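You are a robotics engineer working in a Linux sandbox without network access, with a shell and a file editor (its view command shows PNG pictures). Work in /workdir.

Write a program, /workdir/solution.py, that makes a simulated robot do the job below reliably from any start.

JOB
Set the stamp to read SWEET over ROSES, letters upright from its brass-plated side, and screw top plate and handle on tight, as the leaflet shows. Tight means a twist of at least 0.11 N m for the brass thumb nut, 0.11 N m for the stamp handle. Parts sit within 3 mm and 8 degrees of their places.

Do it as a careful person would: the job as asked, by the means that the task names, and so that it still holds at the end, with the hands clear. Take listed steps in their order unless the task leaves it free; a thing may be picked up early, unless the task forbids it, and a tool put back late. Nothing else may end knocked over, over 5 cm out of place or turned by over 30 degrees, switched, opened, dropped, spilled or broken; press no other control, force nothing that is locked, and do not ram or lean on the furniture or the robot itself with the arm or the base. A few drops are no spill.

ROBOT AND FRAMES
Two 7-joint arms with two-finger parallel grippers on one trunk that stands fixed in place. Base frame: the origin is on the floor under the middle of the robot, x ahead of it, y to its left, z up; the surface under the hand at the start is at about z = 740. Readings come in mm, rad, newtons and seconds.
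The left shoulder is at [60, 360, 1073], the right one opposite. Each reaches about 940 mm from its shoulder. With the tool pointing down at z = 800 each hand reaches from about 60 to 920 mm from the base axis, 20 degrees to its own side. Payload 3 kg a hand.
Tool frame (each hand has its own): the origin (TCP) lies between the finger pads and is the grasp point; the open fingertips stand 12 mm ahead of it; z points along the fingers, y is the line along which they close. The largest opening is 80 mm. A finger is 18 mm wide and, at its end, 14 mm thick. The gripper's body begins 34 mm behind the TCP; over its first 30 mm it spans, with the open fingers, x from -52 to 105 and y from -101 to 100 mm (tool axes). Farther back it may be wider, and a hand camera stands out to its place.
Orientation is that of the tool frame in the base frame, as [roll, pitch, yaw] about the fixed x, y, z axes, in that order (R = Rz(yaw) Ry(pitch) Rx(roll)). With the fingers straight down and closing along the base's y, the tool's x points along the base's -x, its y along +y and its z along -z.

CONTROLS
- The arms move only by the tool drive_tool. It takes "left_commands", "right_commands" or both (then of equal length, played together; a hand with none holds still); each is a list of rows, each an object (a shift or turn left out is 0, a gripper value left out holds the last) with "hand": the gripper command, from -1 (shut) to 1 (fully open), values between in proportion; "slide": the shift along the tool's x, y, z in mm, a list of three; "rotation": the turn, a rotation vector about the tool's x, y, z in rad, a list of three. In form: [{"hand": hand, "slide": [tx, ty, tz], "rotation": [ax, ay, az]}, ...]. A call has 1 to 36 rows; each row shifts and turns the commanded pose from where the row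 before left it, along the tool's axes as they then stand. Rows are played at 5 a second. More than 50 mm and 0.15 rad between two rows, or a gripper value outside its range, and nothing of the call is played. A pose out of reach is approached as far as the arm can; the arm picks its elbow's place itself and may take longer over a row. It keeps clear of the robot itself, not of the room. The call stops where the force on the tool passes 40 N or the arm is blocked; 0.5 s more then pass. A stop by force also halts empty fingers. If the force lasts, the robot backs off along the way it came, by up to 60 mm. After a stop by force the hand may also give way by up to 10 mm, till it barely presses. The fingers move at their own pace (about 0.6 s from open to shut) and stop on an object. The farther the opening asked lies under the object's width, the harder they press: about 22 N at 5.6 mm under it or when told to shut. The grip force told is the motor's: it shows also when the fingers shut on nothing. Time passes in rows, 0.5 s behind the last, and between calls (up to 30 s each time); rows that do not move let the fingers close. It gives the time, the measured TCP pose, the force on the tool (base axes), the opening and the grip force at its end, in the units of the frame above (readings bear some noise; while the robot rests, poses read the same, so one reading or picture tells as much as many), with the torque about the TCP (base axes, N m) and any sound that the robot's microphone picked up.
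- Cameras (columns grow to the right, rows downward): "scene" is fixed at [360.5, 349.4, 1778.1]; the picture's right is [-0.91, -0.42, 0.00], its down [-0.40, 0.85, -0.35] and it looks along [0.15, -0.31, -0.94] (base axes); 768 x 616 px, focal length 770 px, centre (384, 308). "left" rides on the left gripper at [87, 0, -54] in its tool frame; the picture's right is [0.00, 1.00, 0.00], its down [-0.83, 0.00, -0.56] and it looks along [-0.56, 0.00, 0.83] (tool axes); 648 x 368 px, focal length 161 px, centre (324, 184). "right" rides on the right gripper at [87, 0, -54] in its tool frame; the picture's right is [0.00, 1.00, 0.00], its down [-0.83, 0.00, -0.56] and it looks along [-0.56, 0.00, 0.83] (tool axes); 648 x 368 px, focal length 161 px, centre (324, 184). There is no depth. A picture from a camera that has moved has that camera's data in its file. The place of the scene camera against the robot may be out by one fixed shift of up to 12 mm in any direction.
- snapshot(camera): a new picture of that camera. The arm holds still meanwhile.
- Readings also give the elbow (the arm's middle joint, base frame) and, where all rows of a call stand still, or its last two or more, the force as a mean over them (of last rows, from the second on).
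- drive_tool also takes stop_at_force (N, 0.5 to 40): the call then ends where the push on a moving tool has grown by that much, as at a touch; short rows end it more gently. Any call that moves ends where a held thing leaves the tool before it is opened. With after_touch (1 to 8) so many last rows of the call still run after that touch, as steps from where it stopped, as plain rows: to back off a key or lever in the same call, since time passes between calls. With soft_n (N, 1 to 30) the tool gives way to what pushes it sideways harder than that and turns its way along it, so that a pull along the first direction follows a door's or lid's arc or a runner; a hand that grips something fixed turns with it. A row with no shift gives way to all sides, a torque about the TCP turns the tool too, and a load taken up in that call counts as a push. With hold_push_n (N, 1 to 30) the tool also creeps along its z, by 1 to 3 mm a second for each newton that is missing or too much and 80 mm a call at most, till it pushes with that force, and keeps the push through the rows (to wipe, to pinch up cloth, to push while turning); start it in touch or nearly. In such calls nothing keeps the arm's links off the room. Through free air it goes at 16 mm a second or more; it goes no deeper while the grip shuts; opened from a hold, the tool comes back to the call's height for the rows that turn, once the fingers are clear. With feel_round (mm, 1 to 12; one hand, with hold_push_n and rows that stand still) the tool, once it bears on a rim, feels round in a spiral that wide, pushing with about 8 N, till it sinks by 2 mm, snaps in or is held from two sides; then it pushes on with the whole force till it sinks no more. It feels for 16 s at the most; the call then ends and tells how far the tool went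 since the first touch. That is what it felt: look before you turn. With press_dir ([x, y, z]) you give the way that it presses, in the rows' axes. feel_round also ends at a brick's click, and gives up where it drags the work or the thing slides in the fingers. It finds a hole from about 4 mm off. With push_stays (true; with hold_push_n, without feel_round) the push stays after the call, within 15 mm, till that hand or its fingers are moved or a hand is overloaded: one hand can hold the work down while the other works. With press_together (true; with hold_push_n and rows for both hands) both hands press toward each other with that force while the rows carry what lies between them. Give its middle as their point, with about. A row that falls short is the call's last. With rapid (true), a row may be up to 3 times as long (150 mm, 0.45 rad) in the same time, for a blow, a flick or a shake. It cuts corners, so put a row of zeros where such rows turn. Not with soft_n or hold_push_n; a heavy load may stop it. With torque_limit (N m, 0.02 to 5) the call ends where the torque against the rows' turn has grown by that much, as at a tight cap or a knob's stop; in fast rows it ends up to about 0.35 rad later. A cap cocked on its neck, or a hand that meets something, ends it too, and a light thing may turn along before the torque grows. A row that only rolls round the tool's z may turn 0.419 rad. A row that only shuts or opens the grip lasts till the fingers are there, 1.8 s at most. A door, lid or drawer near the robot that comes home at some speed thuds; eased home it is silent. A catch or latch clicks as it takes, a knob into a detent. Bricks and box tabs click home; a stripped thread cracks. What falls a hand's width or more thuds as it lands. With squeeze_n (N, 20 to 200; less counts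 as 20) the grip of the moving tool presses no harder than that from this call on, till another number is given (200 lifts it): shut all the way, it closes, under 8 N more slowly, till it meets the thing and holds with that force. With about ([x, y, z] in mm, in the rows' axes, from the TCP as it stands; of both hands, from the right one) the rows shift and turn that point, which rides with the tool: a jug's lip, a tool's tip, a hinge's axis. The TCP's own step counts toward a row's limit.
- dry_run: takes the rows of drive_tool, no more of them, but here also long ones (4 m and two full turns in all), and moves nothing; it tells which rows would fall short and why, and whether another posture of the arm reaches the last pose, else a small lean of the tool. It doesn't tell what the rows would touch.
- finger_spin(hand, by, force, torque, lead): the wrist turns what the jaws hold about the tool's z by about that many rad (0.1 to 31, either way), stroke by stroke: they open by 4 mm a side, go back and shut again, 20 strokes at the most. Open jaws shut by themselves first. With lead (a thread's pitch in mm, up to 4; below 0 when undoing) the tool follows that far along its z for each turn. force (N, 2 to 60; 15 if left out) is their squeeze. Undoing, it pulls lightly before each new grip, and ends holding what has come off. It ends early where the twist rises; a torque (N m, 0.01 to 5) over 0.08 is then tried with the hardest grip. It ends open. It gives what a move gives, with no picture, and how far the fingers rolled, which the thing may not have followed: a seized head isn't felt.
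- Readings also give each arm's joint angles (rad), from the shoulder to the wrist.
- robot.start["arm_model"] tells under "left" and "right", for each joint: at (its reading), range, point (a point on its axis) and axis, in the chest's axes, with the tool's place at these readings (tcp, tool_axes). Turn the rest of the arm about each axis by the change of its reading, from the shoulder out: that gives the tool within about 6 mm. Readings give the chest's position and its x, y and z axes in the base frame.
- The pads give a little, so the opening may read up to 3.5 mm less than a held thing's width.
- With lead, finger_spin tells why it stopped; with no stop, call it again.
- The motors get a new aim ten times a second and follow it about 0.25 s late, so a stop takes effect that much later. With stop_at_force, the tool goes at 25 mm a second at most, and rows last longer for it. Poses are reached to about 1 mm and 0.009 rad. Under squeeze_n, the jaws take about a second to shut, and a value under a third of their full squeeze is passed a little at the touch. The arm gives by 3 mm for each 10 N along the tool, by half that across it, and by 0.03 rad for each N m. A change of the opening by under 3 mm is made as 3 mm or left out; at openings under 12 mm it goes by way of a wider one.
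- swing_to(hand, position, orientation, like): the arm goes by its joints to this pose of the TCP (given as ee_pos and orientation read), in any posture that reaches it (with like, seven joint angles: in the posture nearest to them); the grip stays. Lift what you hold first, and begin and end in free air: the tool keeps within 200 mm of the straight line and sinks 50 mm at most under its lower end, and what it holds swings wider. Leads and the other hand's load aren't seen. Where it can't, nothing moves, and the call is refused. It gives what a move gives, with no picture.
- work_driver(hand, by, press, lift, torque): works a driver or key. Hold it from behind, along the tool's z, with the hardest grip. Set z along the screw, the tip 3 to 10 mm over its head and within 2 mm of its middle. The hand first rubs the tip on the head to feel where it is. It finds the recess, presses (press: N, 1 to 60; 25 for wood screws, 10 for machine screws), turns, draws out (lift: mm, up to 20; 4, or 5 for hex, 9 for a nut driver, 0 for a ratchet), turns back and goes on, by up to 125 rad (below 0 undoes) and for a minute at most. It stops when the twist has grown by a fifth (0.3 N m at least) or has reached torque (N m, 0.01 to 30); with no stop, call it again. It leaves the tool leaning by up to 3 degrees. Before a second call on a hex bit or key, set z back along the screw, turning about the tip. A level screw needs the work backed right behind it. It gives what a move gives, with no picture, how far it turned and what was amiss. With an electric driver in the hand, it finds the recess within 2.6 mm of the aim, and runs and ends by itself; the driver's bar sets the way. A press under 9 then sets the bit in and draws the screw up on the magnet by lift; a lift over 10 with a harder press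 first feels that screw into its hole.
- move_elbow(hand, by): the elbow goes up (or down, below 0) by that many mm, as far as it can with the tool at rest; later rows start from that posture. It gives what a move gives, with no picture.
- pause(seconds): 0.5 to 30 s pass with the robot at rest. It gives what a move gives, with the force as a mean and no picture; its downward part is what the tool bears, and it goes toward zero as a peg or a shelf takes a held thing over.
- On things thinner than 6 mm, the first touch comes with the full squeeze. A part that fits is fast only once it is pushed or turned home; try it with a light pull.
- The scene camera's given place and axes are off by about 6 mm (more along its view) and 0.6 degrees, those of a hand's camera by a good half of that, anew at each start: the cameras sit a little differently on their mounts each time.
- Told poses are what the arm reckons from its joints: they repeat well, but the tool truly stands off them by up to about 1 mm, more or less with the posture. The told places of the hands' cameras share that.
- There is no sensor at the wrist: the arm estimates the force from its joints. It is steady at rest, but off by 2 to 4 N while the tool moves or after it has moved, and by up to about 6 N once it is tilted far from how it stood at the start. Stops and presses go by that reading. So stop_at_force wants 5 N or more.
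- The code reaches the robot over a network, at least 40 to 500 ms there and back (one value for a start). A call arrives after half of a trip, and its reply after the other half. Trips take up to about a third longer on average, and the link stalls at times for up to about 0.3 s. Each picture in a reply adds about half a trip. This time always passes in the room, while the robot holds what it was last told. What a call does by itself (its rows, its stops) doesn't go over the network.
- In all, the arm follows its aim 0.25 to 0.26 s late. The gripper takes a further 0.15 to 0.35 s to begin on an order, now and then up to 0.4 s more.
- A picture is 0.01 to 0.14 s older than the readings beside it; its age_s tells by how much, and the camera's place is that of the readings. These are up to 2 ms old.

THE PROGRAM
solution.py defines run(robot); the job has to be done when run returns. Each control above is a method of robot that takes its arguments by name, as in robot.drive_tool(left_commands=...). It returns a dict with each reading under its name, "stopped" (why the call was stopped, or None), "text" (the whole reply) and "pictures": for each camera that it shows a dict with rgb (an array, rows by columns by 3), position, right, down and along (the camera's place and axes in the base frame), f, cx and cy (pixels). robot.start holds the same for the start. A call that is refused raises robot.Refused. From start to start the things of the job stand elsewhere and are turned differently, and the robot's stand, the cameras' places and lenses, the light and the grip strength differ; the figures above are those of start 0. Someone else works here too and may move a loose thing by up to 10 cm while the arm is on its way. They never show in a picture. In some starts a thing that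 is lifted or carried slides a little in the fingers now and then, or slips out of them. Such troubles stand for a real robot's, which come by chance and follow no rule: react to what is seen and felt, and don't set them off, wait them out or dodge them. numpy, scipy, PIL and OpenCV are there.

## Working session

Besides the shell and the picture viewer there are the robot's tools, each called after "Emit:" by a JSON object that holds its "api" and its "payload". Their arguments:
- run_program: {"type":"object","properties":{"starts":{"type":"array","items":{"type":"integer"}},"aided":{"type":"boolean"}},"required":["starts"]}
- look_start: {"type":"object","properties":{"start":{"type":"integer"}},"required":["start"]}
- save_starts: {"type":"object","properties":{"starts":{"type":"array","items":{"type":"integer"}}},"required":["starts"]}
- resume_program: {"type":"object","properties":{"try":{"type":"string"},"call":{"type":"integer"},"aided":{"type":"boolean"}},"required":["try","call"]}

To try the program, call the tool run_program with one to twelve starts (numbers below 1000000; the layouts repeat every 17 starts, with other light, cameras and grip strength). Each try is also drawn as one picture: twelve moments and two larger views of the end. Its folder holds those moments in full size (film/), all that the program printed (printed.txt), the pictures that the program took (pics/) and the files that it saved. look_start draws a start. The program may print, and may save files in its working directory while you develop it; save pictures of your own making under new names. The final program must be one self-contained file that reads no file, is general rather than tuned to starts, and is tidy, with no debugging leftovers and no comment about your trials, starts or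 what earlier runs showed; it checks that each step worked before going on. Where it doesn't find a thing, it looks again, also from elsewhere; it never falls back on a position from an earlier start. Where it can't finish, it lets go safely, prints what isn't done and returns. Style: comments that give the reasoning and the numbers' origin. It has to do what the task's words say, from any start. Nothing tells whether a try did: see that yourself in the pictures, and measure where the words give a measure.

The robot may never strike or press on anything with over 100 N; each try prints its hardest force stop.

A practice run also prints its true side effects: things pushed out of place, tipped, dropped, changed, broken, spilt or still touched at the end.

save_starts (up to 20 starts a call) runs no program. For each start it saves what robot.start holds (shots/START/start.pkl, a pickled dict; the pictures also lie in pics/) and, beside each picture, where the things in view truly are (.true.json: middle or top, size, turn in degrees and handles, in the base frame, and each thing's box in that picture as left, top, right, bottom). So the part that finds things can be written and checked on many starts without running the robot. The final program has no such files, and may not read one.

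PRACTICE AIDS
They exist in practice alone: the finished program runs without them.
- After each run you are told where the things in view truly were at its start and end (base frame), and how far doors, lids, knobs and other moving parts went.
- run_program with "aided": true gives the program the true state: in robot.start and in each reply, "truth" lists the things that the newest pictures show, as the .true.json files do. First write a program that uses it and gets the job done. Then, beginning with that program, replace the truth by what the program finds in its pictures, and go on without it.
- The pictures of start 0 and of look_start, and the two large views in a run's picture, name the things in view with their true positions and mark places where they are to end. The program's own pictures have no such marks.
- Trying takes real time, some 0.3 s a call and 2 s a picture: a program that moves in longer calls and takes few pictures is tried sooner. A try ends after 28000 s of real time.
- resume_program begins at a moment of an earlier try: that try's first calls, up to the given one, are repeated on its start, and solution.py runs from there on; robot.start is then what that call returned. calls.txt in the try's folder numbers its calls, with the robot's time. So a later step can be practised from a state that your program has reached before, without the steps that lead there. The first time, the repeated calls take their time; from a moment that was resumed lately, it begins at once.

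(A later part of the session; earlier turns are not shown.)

Emit:
{"api": "run_program", "payload": {"starts": [35,37,38,41,42,45,46,47,48,49,50], "aided": true}}

```text
start 35: the program crashed; ended at 63 s after 36 calls; force stops 0; side effects: none; picture: runs/012_start35/film.png
truly, at the start (base frame, mm): letter block middle [589.0, -111.0, 765.0], turned 165.0 degrees; letter block middle [822.0, 387.0, 756.0], turned -21.0 degrees; letter block middle [745.0, -9.0, 765.0], turned 14.0 degrees; letter block middle [583.0, 215.0, 765.0], turned -16.0 degrees; letter block middle [494.0, 282.0, 765.0], turned 78.0 degrees; letter block middle [521.0, -17.0, 765.0], turned 174.0 degrees; letter block middle [687.0, -13.0, 765.0], turned -170.0 degrees; letter block middle [810.0, 350.0, 756.0], turned 180.0 degrees; letter block middle [641.0, -181.0, 765.0], turned -159.0 degrees; letter block middle [639.0, 450.0, 756.0], turned -105.0 degrees; clear top plate middle [547.0, 90.0, 764.0], turned -90.0 degrees; brass thumb nut middle [690.0, 462.0, 747.0], turned 30.0 degrees; brass thumb nut middle [439.0, 200.0, 747.0], turned -4.0 degrees; stamp handle middle [584.0, -173.0, 763.0], turned -166.0 degrees; stamp holder middle [672.0, 90.0, 773.0], turned -90.0 degrees; stamp project board middle [617.0, 90.0, 748.0], turned -90.0 degrees
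truly, at the end (base frame, mm): letter block middle [589.0, -111.0, 765.0], turned 165.0 degrees; letter block middle [822.0, 387.0, 756.0], turned -21.0 degrees; letter block middle [745.0, -9.0, 765.0], turned 14.0 degrees; letter block middle [583.0, 215.0, 765.0], turned -16.0 degrees; letter block middle [531.0, 222.0, 765.0], turned 64.0 degrees; letter block middle [521.0, -17.0, 765.0], turned 174.0 degrees; letter block middle [687.0, -13.0, 765.0], turned -170.0 degrees; letter block middle [810.0, 350.0, 756.0], turned 180.0 degrees; letter block middle [641.0, -181.0, 765.0], turned -159.0 degrees; letter block middle [639.0, 450.0, 756.0], turned -105.0 degrees; clear top plate middle [547.0, 90.0, 764.0], turned -90.0 degrees; brass thumb nut middle [690.0, 462.0, 747.0], turned 30.0 degrees; brass thumb nut middle [439.0, 200.0, 747.0], turned -4.0 degrees; stamp handle middle [584.0, -173.0, 763.0], turned -166.0 degrees; stamp holder middle [672.0, 90.0, 773.0], turned -90.0 degrees; stamp project board middle [617.0, 90.0, 748.0], turned -90.0 degrees
kit (array([671.52,  91.45, 736.33]), -0.0168366290643745)
left [-1.66 -0.49 -1.38] [ 4.02 -1.92 -2.66] [671.53  90.17 738.37] -0.0006 0.95 38.9
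Traceback (most recent call last):
  File "solution.py", line 606, in run
    _run(robot)
    ~~~~^^^^^^^
  File "solution.py", line 579, in job
    cost, p = min(opts, key=lambda o: o[0])
              ~~~^^^^^^^^^^^^^^^^^^^^^^^^^^
ValueError: min() iterable argument is empty

start 37: the program ran to its end; ended at 117 s after 78 calls; force stops 0; side effects: none; picture: runs/012_start37/film.png
truly, at the start (base frame, mm): letter block middle [870.0, -163.0, 756.0], turned 180.0 degrees; letter block middle [702.0, 308.0, 765.0], turned -87.0 degrees; letter block middle [705.0, -240.0, 765.0], turned 117.0 degrees; letter block middle [551.0, 265.0, 765.0], turned 69.0 degrees; letter block middle [496.0, 220.0, 765.0], turned 149.0 degrees; letter block middle [520.0, -76.0, 765.0], turned -54.0 degrees; letter block middle [659.0, -231.0, 765.0], turned 46.0 degrees; letter block middle [772.0, 365.0, 749.0], turned 55.0 degrees; letter block middle [570.0, -190.0, 765.0], turned -94.0 degrees; letter block middle [409.0, -56.0, 756.0], turned -105.0 degrees; clear top plate middle [547.0, 40.0, 764.0], turned -90.0 degrees; brass thumb nut middle [745.0, 155.0, 756.0], turned -129.0 degrees; brass thumb nut middle [527.0, 320.0, 756.0], turned 119.0 degrees; stamp handle middle [493.0, -168.0, 763.0], turned 53.0 degrees; stamp holder middle [672.0, 40.0, 773.0], turned -90.0 degrees; stamp project board middle [617.0, 40.0, 748.0], turned -90.0 degrees
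truly, at the end (base frame, mm): letter block middle [870.0, -163.0, 756.0], turned 180.0 degrees; letter block middle [702.0, 308.0, 765.0], turned -87.0 degrees; letter block middle [705.0, -240.0, 765.0], turned 117.0 degrees; letter block middle [551.0, 265.0, 765.0], turned 69.0 degrees; letter block middle [496.0, 220.0, 765.0], turned 149.0 degrees; letter block middle [520.0, -76.0, 765.0], turned -54.0 degrees; letter block middle [659.0, -231.0, 765.0], turned 46.0 degrees; letter block middle [772.0, 365.0, 749.0], turned 55.0 degrees; letter block middle [570.0, -190.0, 765.0], turned -94.0 degrees; letter block middle [409.0, -56.0, 756.0], turned -105.0 degrees; clear top plate middle [547.0, 40.0, 764.0], turned -90.0 degrees; brass thumb nut middle [745.0, 155.0, 756.0], turned -129.0 degrees; brass thumb nut middle [527.0, 320.0, 756.0], turned 119.0 degrees; stamp handle middle [493.0, -168.0, 763.0], turned 53.0 degrees; floral cloth middle [744.0, -475.0, 766.0], its own corners [[787.0, -520.0, 740.0], [697.0, -614.0, 758.0], [612.0, -395.0, 740.0], [759.0, -293.0, 740.0]], 29% lying open
kit (array([671.53,  38.57, 740.17]), -0.0066900509747682335)
left [ 3.   -1.56 -4.45] [0.3 1.5 2.3] [671.43  39.06 739.75] -0.0004 0.97 31.9
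right [ 1.16 -0.84 -2.1 ] [-4.65 -3.76  2.11] [671.78  39.62 739.72] 0.0003 0.98 84.7

start 38: the program ran to its end; ended at 128 s after 78 calls; force stops 0; side effects: none; picture: runs/012_start38/film.png
truly, at the start (base frame, mm): letter block middle [516.0, -241.0, 765.0], turned 89.0 degrees; letter block middle [834.0, 208.0, 756.0], turned -112.0 degrees; letter block middle [684.0, -346.0, 765.0], turned 79.0 degrees; letter block middle [577.0, 149.0, 765.0], turned -42.0 degrees; letter block middle [538.0, 204.0, 765.0], turned 108.0 degrees; letter block middle [396.0, -240.0, 756.0], turned -62.0 degrees; letter block middle [720.0, -170.0, 765.0], turned -143.0 degrees; letter block middle [494.0, 120.0, 765.0], turned -96.0 degrees; letter block middle [499.0, -169.0, 765.0], turned -76.0 degrees; letter block middle [584.0, 50.0, 765.0], turned 0.0 degrees; clear top plate middle [547.0, -60.0, 764.0], turned -90.0 degrees; brass thumb nut middle [771.0, 295.0, 747.0], turned 13.0 degrees; brass thumb nut middle [734.0, 85.0, 756.0], turned 24.0 degrees; stamp handle middle [736.0, -338.0, 763.0], turned -78.0 degrees; stamp holder middle [672.0, -60.0, 773.0], turned -90.0 degrees; stamp project board middle [617.0, -60.0, 748.0], turned -90.0 degrees
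truly, at the end (base frame, mm): letter block middle [516.0, -241.0, 765.0], turned 89.0 degrees; letter block middle [834.0, 208.0, 756.0], turned -112.0 degrees; letter block middle [684.0, -346.0, 765.0], turned 79.0 degrees; letter block middle [577.0, 149.0, 765.0], turned -42.0 degrees; letter block middle [538.0, 204.0, 765.0], turned 108.0 degrees; letter block middle [396.0, -240.0, 756.0], turned -62.0 degrees; letter block middle [720.0, -170.0, 765.0], turned -143.0 degrees; letter block middle [494.0, 120.0, 765.0], turned -96.0 degrees; letter block middle [499.0, -169.0, 765.0], turned -76.0 degrees; letter block middle [584.0, 50.0, 765.0], turned 0.0 degrees; clear top plate middle [547.0, -60.0, 764.0], turned -90.0 degrees; brass thumb nut middle [771.0, 295.0, 747.0], turned 13.0 degrees; brass thumb nut middle [734.0, 85.0, 756.0], turned 24.0 degrees; stamp handle middle [736.0, -338.0, 763.0], turned -78.0 degrees; floral cloth middle [744.0, -575.0, 766.0], its own corners [[788.0, -619.0, 740.0], [697.0, -713.0, 758.0], [613.0, -495.0, 740.0], [759.0, -393.0, 740.0]], 29% lying open
kit (array([671.56, -58.91, 740.25]), -0.00780466304232792)
left [-1.58 -1.38  6.49] [-0.3   4.28 -0.06] [671.58 -59.34 739.59] 0.0001 0.98 33.3
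right [-1.67 -0.84  0.4 ] [-4.66 -1.25  4.1 ] [671.44 -59.99 739.12] -0.0008 0.98 97.7

start 41: the program ran to its end; ended at 117 s after 78 calls; force stops 0; side effects: none; picture: runs/012_start41/film.png
truly, at the start (base frame, mm): letter block middle [785.0, -294.0, 765.0], turned 148.0 degrees; letter block middle [790.0, 283.0, 765.0], turned -169.0 degrees; letter block middle [562.0, -148.0, 765.0], turned 131.0 degrees; letter block middle [544.0, 49.0, 765.0], turned -173.0 degrees; letter block middle [598.0, 272.0, 765.0], turned 81.0 degrees; letter block middle [778.0, -208.0, 765.0], turned -115.0 degrees; letter block middle [486.0, -125.0, 756.0], turned -26.0 degrees; letter block middle [789.0, -106.0, 765.0], turned -31.0 degrees; letter block middle [707.0, -305.0, 765.0], turned -17.0 degrees; letter block middle [640.0, 225.0, 765.0], turned 68.0 degrees; clear top plate middle [597.0, -10.0, 764.0], turned -90.0 degrees; brass thumb nut middle [579.0, 214.0, 756.0], turned -122.0 degrees; brass thumb nut middle [687.0, 319.0, 747.0], turned 84.0 degrees; stamp handle middle [504.0, -231.0, 753.0], turned -125.0 degrees; stamp holder middle [722.0, -10.0, 773.0], turned -90.0 degrees; stamp project board middle [667.0, -10.0, 748.0], turned -90.0 degrees
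truly, at the end (base frame, mm): letter block middle [785.0, -294.0, 765.0], turned 148.0 degrees; letter block middle [790.0, 283.0, 765.0], turned -169.0 degrees; letter block middle [562.0, -148.0, 765.0], turned 131.0 degrees; letter block middle [544.0, 49.0, 765.0], turned -173.0 degrees; letter block middle [598.0, 272.0, 765.0], turned 81.0 degrees; letter block middle [778.0, -208.0, 765.0], turned -115.0 degrees; letter block middle [486.0, -125.0, 756.0], turned -26.0 degrees; letter block middle [789.0, -106.0, 765.0], turned -31.0 degrees; letter block middle [707.0, -305.0, 765.0], turned -17.0 degrees; letter block middle [640.0, 225.0, 765.0], turned 68.0 degrees; clear top plate middle [597.0, -10.0, 764.0], turned -90.0 degrees; brass thumb nut middle [579.0, 214.0, 756.0], turned -122.0 degrees; brass thumb nut middle [687.0, 319.0, 747.0], turned 84.0 degrees; stamp handle middle [504.0, -231.0, 753.0], turned -125.0 degrees
kit (array([720.35, -10.38, 738.23]), -0.010143081143584979)
left [-0.8   2.48  5.13] [ 2.16 -3.21  0.89] [721.89 -10.46 739.68] 0.0003 0.98 31.9
right [3.1  0.7  0.54] [-6.27 -6.21 -1.34] [721.76  -9.45 739.12] -0.0003 0.98 88.5

start 42: the program ran to its end; ended at 134 s after 78 calls; force stops 0; side effects: none; picture: runs/012_start42/film.png
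truly, at the start (base frame, mm): letter block middle [548.0, -262.0, 765.0], turned -39.0 degrees; letter block middle [585.0, 107.0, 765.0], turned 149.0 degrees; letter block middle [783.0, -300.0, 765.0], turned 150.0 degrees; letter block middle [647.0, 354.0, 756.0], turned -162.0 degrees; letter block middle [556.0, 258.0, 765.0], turned -168.0 degrees; letter block middle [817.0, -197.0, 756.0], turned 28.0 degrees; letter block middle [779.0, -125.0, 765.0], turned -108.0 degrees; letter block middle [602.0, 204.0, 765.0], turned 171.0 degrees; letter block middle [698.0, -296.0, 765.0], turned 107.0 degrees; letter block middle [593.0, 241.0, 765.0], turned 124.0 degrees; clear top plate middle [597.0, -10.0, 764.0], turned -90.0 degrees; brass thumb nut middle [787.0, 165.0, 756.0], turned 114.0 degrees; brass thumb nut middle [539.0, -128.0, 756.0], turned 57.0 degrees; stamp handle middle [496.0, 117.0, 753.0], turned -171.0 degrees; floral cloth middle [794.0, -525.0, 766.0], its own corners [[838.0, -569.0, 740.0], [747.0, -663.0, 758.0], [662.0, -445.0, 740.0], [809.0, -343.0, 740.0]], 29% lying open; stamp project board middle [667.0, -10.0, 748.0], turned -90.0 degrees
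truly, at the end (base frame, mm): letter block middle [548.0, -262.0, 765.0], turned -39.0 degrees; letter block middle [585.0, 107.0, 765.0], turned 149.0 degrees; letter block middle [783.0, -300.0, 765.0], turned 150.0 degrees; letter block middle [647.0, 354.0, 756.0], turned -162.0 degrees; letter block middle [556.0, 258.0, 765.0], turned -168.0 degrees; letter block middle [817.0, -197.0, 756.0], turned 28.0 degrees; letter block middle [779.0, -125.0, 765.0], turned -108.0 degrees; letter block middle [602.0, 204.0, 765.0], turned 171.0 degrees; letter block middle [698.0, -296.0, 765.0], turned 107.0 degrees; letter block middle [593.0, 241.0, 765.0], turned 124.0 degrees; clear top plate middle [597.0, -10.0, 764.0], turned -90.0 degrees; brass thumb nut middle [787.0, 165.0, 756.0], turned 114.0 degrees; brass thumb nut middle [539.0, -128.0, 756.0], turned 57.0 degrees; stamp handle middle [496.0, 117.0, 753.0], turned -171.0 degrees
kit (array([722.16,  -2.61, 742.55]), 0.0010126761015991194)
left [ 2.42 -1.79  4.25] [-3.37 -0.45 -2.44] [722.6   -9.16 739.71] -0.0002 0.93 34.0
right [-3.74 -1.58 -0.51] [ 3.33 -6.34  1.56] [721.19  -8.88 739.47] 0.0012 0.97 94.0

start 45: the program ran to its end; ended at 145 s after 78 calls; force stops 0; side effects: none; picture: runs/012_start45/film.png
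truly, at the start (base frame, mm): letter block middle [662.0, -292.0, 765.0], turned -82.0 degrees; letter block middle [619.0, 241.0, 765.0], turned 159.0 degrees; letter block middle [564.0, -272.0, 765.0], turned -170.0 degrees; letter block middle [658.0, -90.0, 765.0], turned 62.0 degrees; letter block middle [597.0, 179.0, 765.0], turned 108.0 degrees; letter block middle [733.0, -307.0, 765.0], turned -173.0 degrees; letter block middle [774.0, 123.0, 765.0], turned -55.0 degrees; letter block middle [595.0, 99.0, 765.0], turned -74.0 degrees; letter block middle [576.0, -128.0, 765.0], turned -75.0 degrees; letter block middle [540.0, 117.0, 765.0], turned -120.0 degrees; clear top plate middle [597.0, -10.0, 764.0], turned -90.0 degrees; brass thumb nut middle [647.0, 281.0, 756.0], turned 112.0 degrees; brass thumb nut middle [583.0, 248.0, 756.0], turned 97.0 degrees; stamp handle middle [622.0, -219.0, 763.0], turned 4.0 degrees; stamp holder middle [722.0, -10.0, 773.0], turned -90.0 degrees; stamp project board middle [667.0, -10.0, 748.0], turned -90.0 degrees
truly, at the end (base frame, mm): letter block middle [662.0, -292.0, 765.0], turned -82.0 degrees; letter block middle [619.0, 241.0, 765.0], turned 159.0 degrees; letter block middle [564.0, -272.0, 765.0], turned -170.0 degrees; letter block middle [658.0, -90.0, 765.0], turned 62.0 degrees; letter block middle [597.0, 179.0, 765.0], turned 108.0 degrees; letter block middle [733.0, -307.0, 765.0], turned -173.0 degrees; letter block middle [774.0, 123.0, 765.0], turned -55.0 degrees; letter block middle [595.0, 99.0, 765.0], turned -74.0 degrees; letter block middle [576.0, -128.0, 765.0], turned -75.0 degrees; letter block middle [540.0, 117.0, 765.0], turned -120.0 degrees; clear top plate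 middle [597.0, -10.0, 764.0], turned -90.0 degrees; brass thumb nut middle [647.0, 281.0, 756.0], turned 112.0 degrees; brass thumb nut middle [583.0, 248.0, 756.0], turned 97.0 degrees; stamp handle middle [622.0, -219.0, 763.0], turned 4.0 degrees
kit (array([716.93, -11.59, 743.57]), -0.002380773946107527)
left [2.31 2.15 0.1 ] [ 2.45  2.79 -4.81] [721.62 -10.01 739.52] -0.0004 0.97 37.6
right [0.26 3.19 1.71] [4.35 4.56 6.93] [721.34  -8.99 739.12] 0.0009 0.97 108.9

start 46: the program ran to its end; ended at 123 s after 78 calls; force stops 0; side effects: none; picture: runs/012_start46/film.png
truly, at the start (base frame, mm): letter block middle [575.0, -190.0, 765.0], turned -66.0 degrees; letter block middle [740.0, 295.0, 765.0], turned -114.0 degrees; letter block middle [607.0, -17.0, 765.0], turned 10.0 degrees; letter block middle [561.0, 279.0, 765.0], turned -153.0 degrees; letter block middle [515.0, 384.0, 765.0], turned 105.0 degrees; letter block middle [585.0, -120.0, 765.0], turned -35.0 degrees; letter block middle [453.0, 13.0, 749.0], turned -101.0 degrees; letter block middle [643.0, 360.0, 765.0], turned -54.0 degrees; letter block middle [540.0, -29.0, 765.0], turned -89.0 degrees; letter block middle [698.0, 382.0, 765.0], turned -167.0 degrees; clear top plate middle [547.0, 90.0, 764.0], turned -90.0 degrees; brass thumb nut middle [465.0, 189.0, 747.0], turned -98.0 degrees; brass thumb nut middle [604.0, 421.0, 747.0], turned -76.0 degrees; stamp handle middle [535.0, -89.0, 763.0], turned 104.0 degrees; stamp holder middle [672.0, 90.0, 773.0], turned -90.0 degrees; stamp project board middle [617.0, 90.0, 748.0], turned -90.0 degrees
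truly, at the end (base frame, mm): letter block middle [575.0, -190.0, 765.0], turned -66.0 degrees; letter block middle [740.0, 295.0, 765.0], turned -114.0 degrees; letter block middle [607.0, -17.0, 765.0], turned 10.0 degrees; letter block middle [561.0, 279.0, 765.0], turned -153.0 degrees; letter block middle [515.0, 384.0, 765.0], turned 105.0 degrees; letter block middle [585.0, -120.0, 765.0], turned -35.0 degrees; letter block middle [453.0, 13.0, 749.0], turned -101.0 degrees; letter block middle [643.0, 360.0, 765.0], turned -54.0 degrees; letter block middle [540.0, -29.0, 765.0], turned -89.0 degrees; letter block middle [698.0, 382.0, 765.0], turned -167.0 degrees; clear top plate middle [547.0, 90.0, 764.0], turned -90.0 degrees; brass thumb nut middle [465.0, 189.0, 747.0], turned -98.0 degrees; brass thumb nut middle [604.0, 421.0, 747.0], turned -76.0 degrees; stamp handle middle [535.0, -89.0, 763.0], turned 104.0 degrees; floral cloth middle [744.0, -425.0, 766.0], its own corners [[787.0, -470.0, 740.0], [697.0, -564.0, 758.0], [612.0, -345.0, 740.0], [759.0, -243.0, 740.0]], 29% lying open
kit (array([670.53,  86.2 , 742.62]), 0.001192392915495427)
left [1.34 0.47 1.81] [-0.49  5.2   1.7 ] [672.86  89.42 740.01] 0.0001 0.96 33.2
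right [ 2.65 -1.96  3.85] [-5.48  2.46 -1.43] [671.54  90.34 739.09] 0.0009 0.97 95.3

start 47: the program crashed; ended at 112 s after 74 calls; force stops 0; side effects: none; picture: runs/012_start47/film.png
truly, at the start (base frame, mm): letter block middle [736.0, -122.0, 765.0], turned -70.0 degrees; letter block middle [587.0, 331.0, 765.0], turned 142.0 degrees; letter block middle [549.0, -64.0, 765.0], turned -89.0 degrees; letter block middle [598.0, -44.0, 765.0], turned -163.0 degrees; letter block middle [475.0, 212.0, 756.0], turned -55.0 degrees; letter block middle [514.0, -91.0, 765.0], turned -11.0 degrees; letter block middle [811.0, -158.0, 756.0], turned 33.0 degrees; letter block middle [564.0, 383.0, 765.0], turned 162.0 degrees; letter block middle [493.0, -129.0, 765.0], turned 130.0 degrees; letter block middle [687.0, 460.0, 756.0], turned -136.0 degrees; clear top plate middle [547.0, 90.0, 764.0], turned -90.0 degrees; brass thumb nut middle [516.0, 201.0, 756.0], turned 170.0 degrees; brass thumb nut middle [558.0, -30.0, 756.0], turned 165.0 degrees; stamp handle middle [619.0, -195.0, 763.0], turned 15.0 degrees; stamp project board middle [617.0, 90.0, 748.0], turned -90.0 degrees; stamp holder middle [672.0, 90.0, 773.0], turned -90.0 degrees
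truly, at the end (base frame, mm): letter block middle [736.0, -122.0, 765.0], turned -70.0 degrees; letter block middle [587.0, 331.0, 765.0], turned 142.0 degrees; letter block middle [549.0, -64.0, 765.0], turned -89.0 degrees; letter block middle [598.0, -44.0, 765.0], turned -163.0 degrees; letter block middle [475.0, 212.0, 756.0], turned -55.0 degrees; letter block middle [514.0, -91.0, 765.0], turned -11.0 degrees; letter block middle [811.0, -158.0, 756.0], turned 33.0 degrees; letter block middle [564.0, 383.0, 765.0], turned 162.0 degrees; letter block middle [493.0, -129.0, 765.0], turned 130.0 degrees; letter block middle [687.0, 460.0, 756.0], turned -136.0 degrees; clear top plate middle [547.0, 90.0, 764.0], turned -90.0 degrees; brass thumb nut middle [516.0, 201.0, 756.0], turned 170.0 degrees; brass thumb nut middle [558.0, -30.0, 756.0], turned 165.0 degrees; stamp handle middle [619.0, -195.0, 763.0], turned 15.0 degrees; stamp holder middle [672.0, 90.0, 773.0], turned -90.0 degrees; stamp project board middle [617.0, 90.0, 748.0], turned -90.0 degrees
kit (array([672.93,  90.54, 741.75]), 0.008500104272648653)
left [ 1.91 -0.58  2.18] [ 1.41 -1.76  5.67] [672.13  91.35 739.38] 0.0014 0.96 35.0
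right [ 1.43 -1.37 -1.55] [ 7.09 -3.77  1.42] [671.54  90.64 740.28] 0.0012 0.97 85.0
Traceback (most recent call last):
  File "solution.py", line 606, in run
    _run(robot)
    ~~~~^^^^^^^
  File "solution.py", line 579, in job
    cost, p = min(opts, key=lambda o: o[0])
              ~~~^^^^^^^^^^^^^^^^^^^^^^^^^^
ValueError: min() iterable argument is empty

start 48: the program ran to its end; ended at 144 s after 78 calls; force stops 0; side effects: none; picture: runs/012_start48/film.png
truly, at the start (base frame, mm): letter block middle [790.0, -282.0, 756.0], turned 70.0 degrees; letter block middle [508.0, 156.0, 765.0], turned 152.0 degrees; letter block middle [508.0, -154.0, 765.0], turned 176.0 degrees; letter block middle [581.0, 276.0, 765.0], turned 104.0 degrees; letter block middle [491.0, 105.0, 765.0], turned 117.0 degrees; letter block middle [629.0, -306.0, 765.0], turned 122.0 degrees; letter block middle [708.0, -299.0, 765.0], turned -44.0 degrees; letter block middle [634.0, 277.0, 765.0], turned -103.0 degrees; letter block middle [398.0, -102.0, 756.0], turned 150.0 degrees; letter block middle [736.0, 125.0, 765.0], turned -16.0 degrees; clear top plate middle [547.0, -10.0, 764.0], turned -90.0 degrees; brass thumb nut middle [726.0, 219.0, 756.0], turned 64.0 degrees; brass thumb nut middle [749.0, 305.0, 747.0], turned 13.0 degrees; stamp handle middle [455.0, -176.0, 753.0], turned -130.0 degrees; stamp holder middle [672.0, -10.0, 773.0], turned -90.0 degrees; stamp project board middle [617.0, -10.0, 748.0], turned -90.0 degrees
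truly, at the end (base frame, mm): letter block middle [790.0, -282.0, 756.0], turned 70.0 degrees; letter block middle [508.0, 156.0, 765.0], turned 152.0 degrees; letter block middle [508.0, -154.0, 765.0], turned 176.0 degrees; letter block middle [581.0, 276.0, 765.0], turned 104.0 degrees; letter block middle [491.0, 105.0, 765.0], turned 117.0 degrees; letter block middle [629.0, -306.0, 765.0], turned 122.0 degrees; letter block middle [708.0, -299.0, 765.0], turned -44.0 degrees; letter block middle [634.0, 277.0, 765.0], turned -103.0 degrees; letter block middle [398.0, -102.0, 756.0], turned 150.0 degrees; letter block middle [736.0, 125.0, 765.0], turned -16.0 degrees; clear top plate middle [547.0, -10.0, 764.0], turned -90.0 degrees; brass thumb nut middle [726.0, 219.0, 756.0], turned 64.0 degrees; brass thumb nut middle [749.0, 305.0, 747.0], turned 13.0 degrees; stamp handle middle [455.0, -176.0, 753.0], turned -130.0 degrees; floral cloth middle [744.0, -525.0, 766.0], its own corners [[788.0, -569.0, 740.0], [697.0, -663.0, 758.0], [612.0, -445.0, 740.0], [759.0, -343.0, 740.0]], 29% lying open
kit (array([671.17,  -9.66, 736.83]), 0.010177039834186018)
left [-1.33  2.02 -1.89] [-4.03  1.34  2.71] [671.8  -10.25 739.93] 0.0011 0.97 39.9
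right [-0.55  1.76  2.02] [2.63 4.67 1.7 ] [672.36 -10.39 739.83] -0.0002 0.92 109.9

start 49: the program ran to its end; ended at 134 s after 78 calls; force stops 0; side effects: none; picture: runs/012_start49/film.png
truly, at the start (base frame, mm): letter block middle [686.0, -69.0, 765.0], turned -120.0 degrees; letter block middle [826.0, 274.0, 765.0], turned -90.0 degrees; letter block middle [519.0, -54.0, 756.0], turned 116.0 degrees; letter block middle [569.0, 143.0, 756.0], turned 106.0 degrees; letter block middle [777.0, 317.0, 765.0], turned -35.0 degrees; letter block middle [629.0, -214.0, 765.0], turned -76.0 degrees; letter block middle [696.0, -149.0, 765.0], turned 165.0 degrees; letter block middle [612.0, 293.0, 765.0], turned 101.0 degrees; letter block middle [686.0, -218.0, 765.0], turned 15.0 degrees; letter block middle [649.0, 226.0, 765.0], turned 35.0 degrees; clear top plate middle [647.0, 40.0, 764.0], turned -90.0 degrees; brass thumb nut middle [525.0, -105.0, 747.0], turned -8.0 degrees; brass thumb nut middle [707.0, 372.0, 747.0], turned 15.0 degrees; stamp handle middle [604.0, -143.0, 763.0], turned 135.0 degrees; stamp project board middle [717.0, 40.0, 748.0], turned -90.0 degrees; stamp holder middle [772.0, 40.0, 773.0], turned -90.0 degrees
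truly, at the end (base frame, mm): letter block middle [686.0, -69.0, 765.0], turned -120.0 degrees; letter block middle [826.0, 274.0, 765.0], turned -90.0 degrees; letter block middle [519.0, -54.0, 756.0], turned 116.0 degrees; letter block middle [569.0, 143.0, 756.0], turned 106.0 degrees; letter block middle [777.0, 317.0, 765.0], turned -35.0 degrees; letter block middle [629.0, -214.0, 765.0], turned -76.0 degrees; letter block middle [696.0, -149.0, 765.0], turned 165.0 degrees; letter block middle [612.0, 293.0, 765.0], turned 101.0 degrees; letter block middle [686.0, -218.0, 765.0], turned 15.0 degrees; letter block middle [649.0, 226.0, 765.0], turned 35.0 degrees; clear top plate middle [647.0, 40.0, 764.0], turned -90.0 degrees; brass thumb nut middle [525.0, -105.0, 747.0], turned -8.0 degrees; brass thumb nut middle [707.0, 372.0, 747.0], turned 15.0 degrees; stamp handle middle [604.0, -143.0, 763.0], turned 135.0 degrees
kit (array([769.91,  41.78, 742.63]), -0.00420506953387866)
left [-1.05 -0.05  3.06] [-0.92 -0.53  1.79] [772.94  40.02 739.88] 0.0011 0.97 32.3
right [-2.4   0.12 -1.76] [ 0.42 -1.81 -0.56] [772.27  40.1  739.43] -0.0005 0.97 88.4

start 50: the program ran to its end; ended at 129 s after 79 calls; force stops 0; side effects: none; picture: runs/012_start50/film.png
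truly, at the start (base frame, mm): letter block middle [781.0, -116.0, 765.0], turned -14.0 degrees; letter block middle [646.0, 221.0, 765.0], turned 1.0 degrees; letter block middle [626.0, -124.0, 765.0], turned 1.0 degrees; letter block middle [639.0, 306.0, 765.0], turned 36.0 degrees; letter block middle [770.0, 364.0, 765.0], turned 78.0 degrees; letter block middle [785.0, -156.0, 765.0], turned -162.0 degrees; letter block middle [619.0, -254.0, 756.0], turned 19.0 degrees; letter block middle [739.0, 450.0, 756.0], turned 9.0 degrees; letter block middle [599.0, -198.0, 765.0], turned 97.0 degrees; letter block middle [551.0, 312.0, 765.0], turned -155.0 degrees; clear top plate middle [597.0, 90.0, 764.0], turned -90.0 degrees; brass thumb nut middle [558.0, 235.0, 756.0], turned -113.0 degrees; brass thumb nut middle [678.0, 364.0, 756.0], turned -72.0 degrees; stamp handle middle [558.0, -64.0, 763.0], turned -19.0 degrees; stamp project board middle [667.0, 90.0, 748.0], turned -90.0 degrees; stamp holder middle [722.0, 90.0, 773.0], turned -90.0 degrees
truly, at the end (base frame, mm): letter block middle [781.0, -116.0, 765.0], turned -14.0 degrees; letter block middle [646.0, 221.0, 765.0], turned 1.0 degrees; letter block middle [626.0, -124.0, 765.0], turned 1.0 degrees; letter block middle [639.0, 306.0, 765.0], turned 36.0 degrees; letter block middle [770.0, 364.0, 765.0], turned 78.0 degrees; letter block middle [785.0, -156.0, 765.0], turned -162.0 degrees; letter block middle [619.0, -254.0, 756.0], turned 19.0 degrees; letter block middle [739.0, 450.0, 756.0], turned 9.0 degrees; letter block middle [599.0, -198.0, 765.0], turned 97.0 degrees; letter block middle [551.0, 312.0, 765.0], turned -155.0 degrees; clear top plate middle [597.0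, 90.0, 764.0], turned -90.0 degrees; brass thumb nut middle [558.0, 235.0, 756.0], turned -113.0 degrees; brass thumb nut middle [678.0, 364.0, 756.0], turned -72.0 degrees; stamp handle middle [558.0, -64.0, 763.0], turned -19.0 degrees
kit (array([726.53,  88.31, 735.04]), -0.00025935028444190296)
left [ 0.05 -1.68 -4.91] [ 1.63  1.28 -4.84] [721.96  89.11 738.17] -0.0012 0.95 34.2
right [-1.71 -1.34 -6.57] [ 4.27 -4.08 -3.1 ] [721.91  89.81 739.01] -0.0005 0.89 102.0
```

```bash
cd /workdir; export OMP_NUM_THREADS=1 OPENBLAS_NUM_THREADS=1; python3 dev/t2.py 012_start{35,37,38,41,42,45,46,47,48,49,50}
```

```text
012_start37 13 9.4s
  plate d [-0.29 -0.72 -0.28] yaw -0.1 tilt 0.0/0 sh 0.68 [-26.48   0.31] 2.1s
  ok  thumb nut None/W d [ 0.1  -1.06 -0.25] tilt 0/0 dy 129 sc 0.52 at [745.0, 155.0, 756.0]
  ok  block S/S d [-1.16  0.18 -0.28] tilt 0/0 dy 0 sc 0.70 at [870.0, -163.0, 756.0]
012_start38 13 8.1s
  plate d [-0.53  0.33 -0.88] yaw 0.1 tilt 0.0/0 sh 0.71 [-6.17  2.02] 2.1s
012_start41 13 9.1s
  plate d [-0.26 -0.06 -0.88] yaw 0.0 tilt 0.0/0 sh 0.75 [-13.26   0.15] 2.0s
012_start42 13 8.9s
  plate d [ 0.66  0.89 -0.53] yaw -0.0 tilt 0.0/0 sh 0.65 [-33.75   0.97] 2.1s
  ok  thumb nut None/S d [ 1.34  0.56 -0.29] tilt 0/0 dy -114 sc 0.55 at [787.0, 165.0, 756.0]
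012_start45 13 10.1s
  plate d [-0.46  0.56 -0.88] yaw -0.1 tilt 0.0/0 sh 0.68 [-36.57   0.34] 2.1s
012_start46 13 9.5s
  plate d [ 0.33 -0.13 -0.91] yaw -0.0 tilt 0.0/0 sh 0.61 [-6.9   0.46] 2.2s
  ok  block S/S d [ 0.68 -0.67  0.01] tilt 0/0 dy -0 sc 0.70 at [643.0, 360.0, 765.0]
012_start47 13 8.2s
  plate d [-0.34  1.88  0.28] yaw 0.1 tilt 0.0/0 sh 0.60 [-29.35   2.21] 2.1s
012_start48 13 9.7s
  plate d [-0.06 -0.58 -0.17] yaw 0.1 tilt 0.0/0 sh 0.73 [-24.74   0.48] 2.1s
  ok  block E/E d [-0.31 -0.11 -0.07] tilt 0/0 dy 1 sc 0.68 at [581.0, 276.0, 765.0]
  ok  block S/S d [-0.6  -0.18 -0.07] tilt 0/0 dy -0 sc 0.69 at [634.0, 277.0, 765.0]
  ok  thumb nut None/S d [ 1.05 -0.46 -0.07] tilt 0/0 dy -64 sc 0.48 at [726.0, 219.0, 756.0]
  ok  thumb nut None/S d [-0.01  0.36 -0.07] tilt 0/0 dy -13 sc 0.54 at [749.0, 305.0, 747.0]
  ok  block S/S d [ 0.31 -0.66 -0.17] tilt 0/0 dy -1 sc 0.63 at [790.0, -282.0, 756.0]
012_start49 13 8.4s
  plate d [ 0.46 -0.09 -0.57] yaw 0.0 tilt 0.0/0 sh 0.72 [-11.39   0.4 ] 2.1s
  ok  block T/T d [ 0.56 -0.1  -0.12] tilt 0/0 dy -1 sc 0.68 at [777.0, 317.0, 765.0]
012_start50 13 8.2s
  plate d [-0.31 -0.4  -0.99] yaw -0.1 tilt 0.0/0 sh 0.75 [-34.71   0.33] 2.0s
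  ok  block E/E d [ 0.44 -0.75 -1.83] tilt 0/0 dy -0 sc 0.68 at [639.0, 306.0, 765.0]
  ok  block S/S d [-0.09 -0.36 -0.99] tilt 0/0 dy 1 sc 0.70 at [781.0, -116.0, 765.0]
  ok  block R/R d [-0.54  0.11 -0.99] tilt 0/0 dy -0 sc 0.68 at [785.0, -156.0, 765.0]
multiprocessing.pool.RemoteTraceback: 
"""
Traceback (most recent call last):
  File "/workdir/dev/t2.py", line 3, in one
    o,T=cached(run); lab=labelled(run); found=[]; t0=time.time(); out=[]
        ~~~~~~^^^^^
  File "<string>", line 32, in cached
IndexError: list index out of range
"""

The above exception was the direct cause of the following exception:

Traceback (most recent call last):
  File "/workdir/dev/t2.py", line 31, in <module>
    Pool(2).map(one,sys.argv[1:],1)
    ~~~~~~~~~~~^^^^^^^^^^^^^^^^^^^^
IndexError: list index out of range
```

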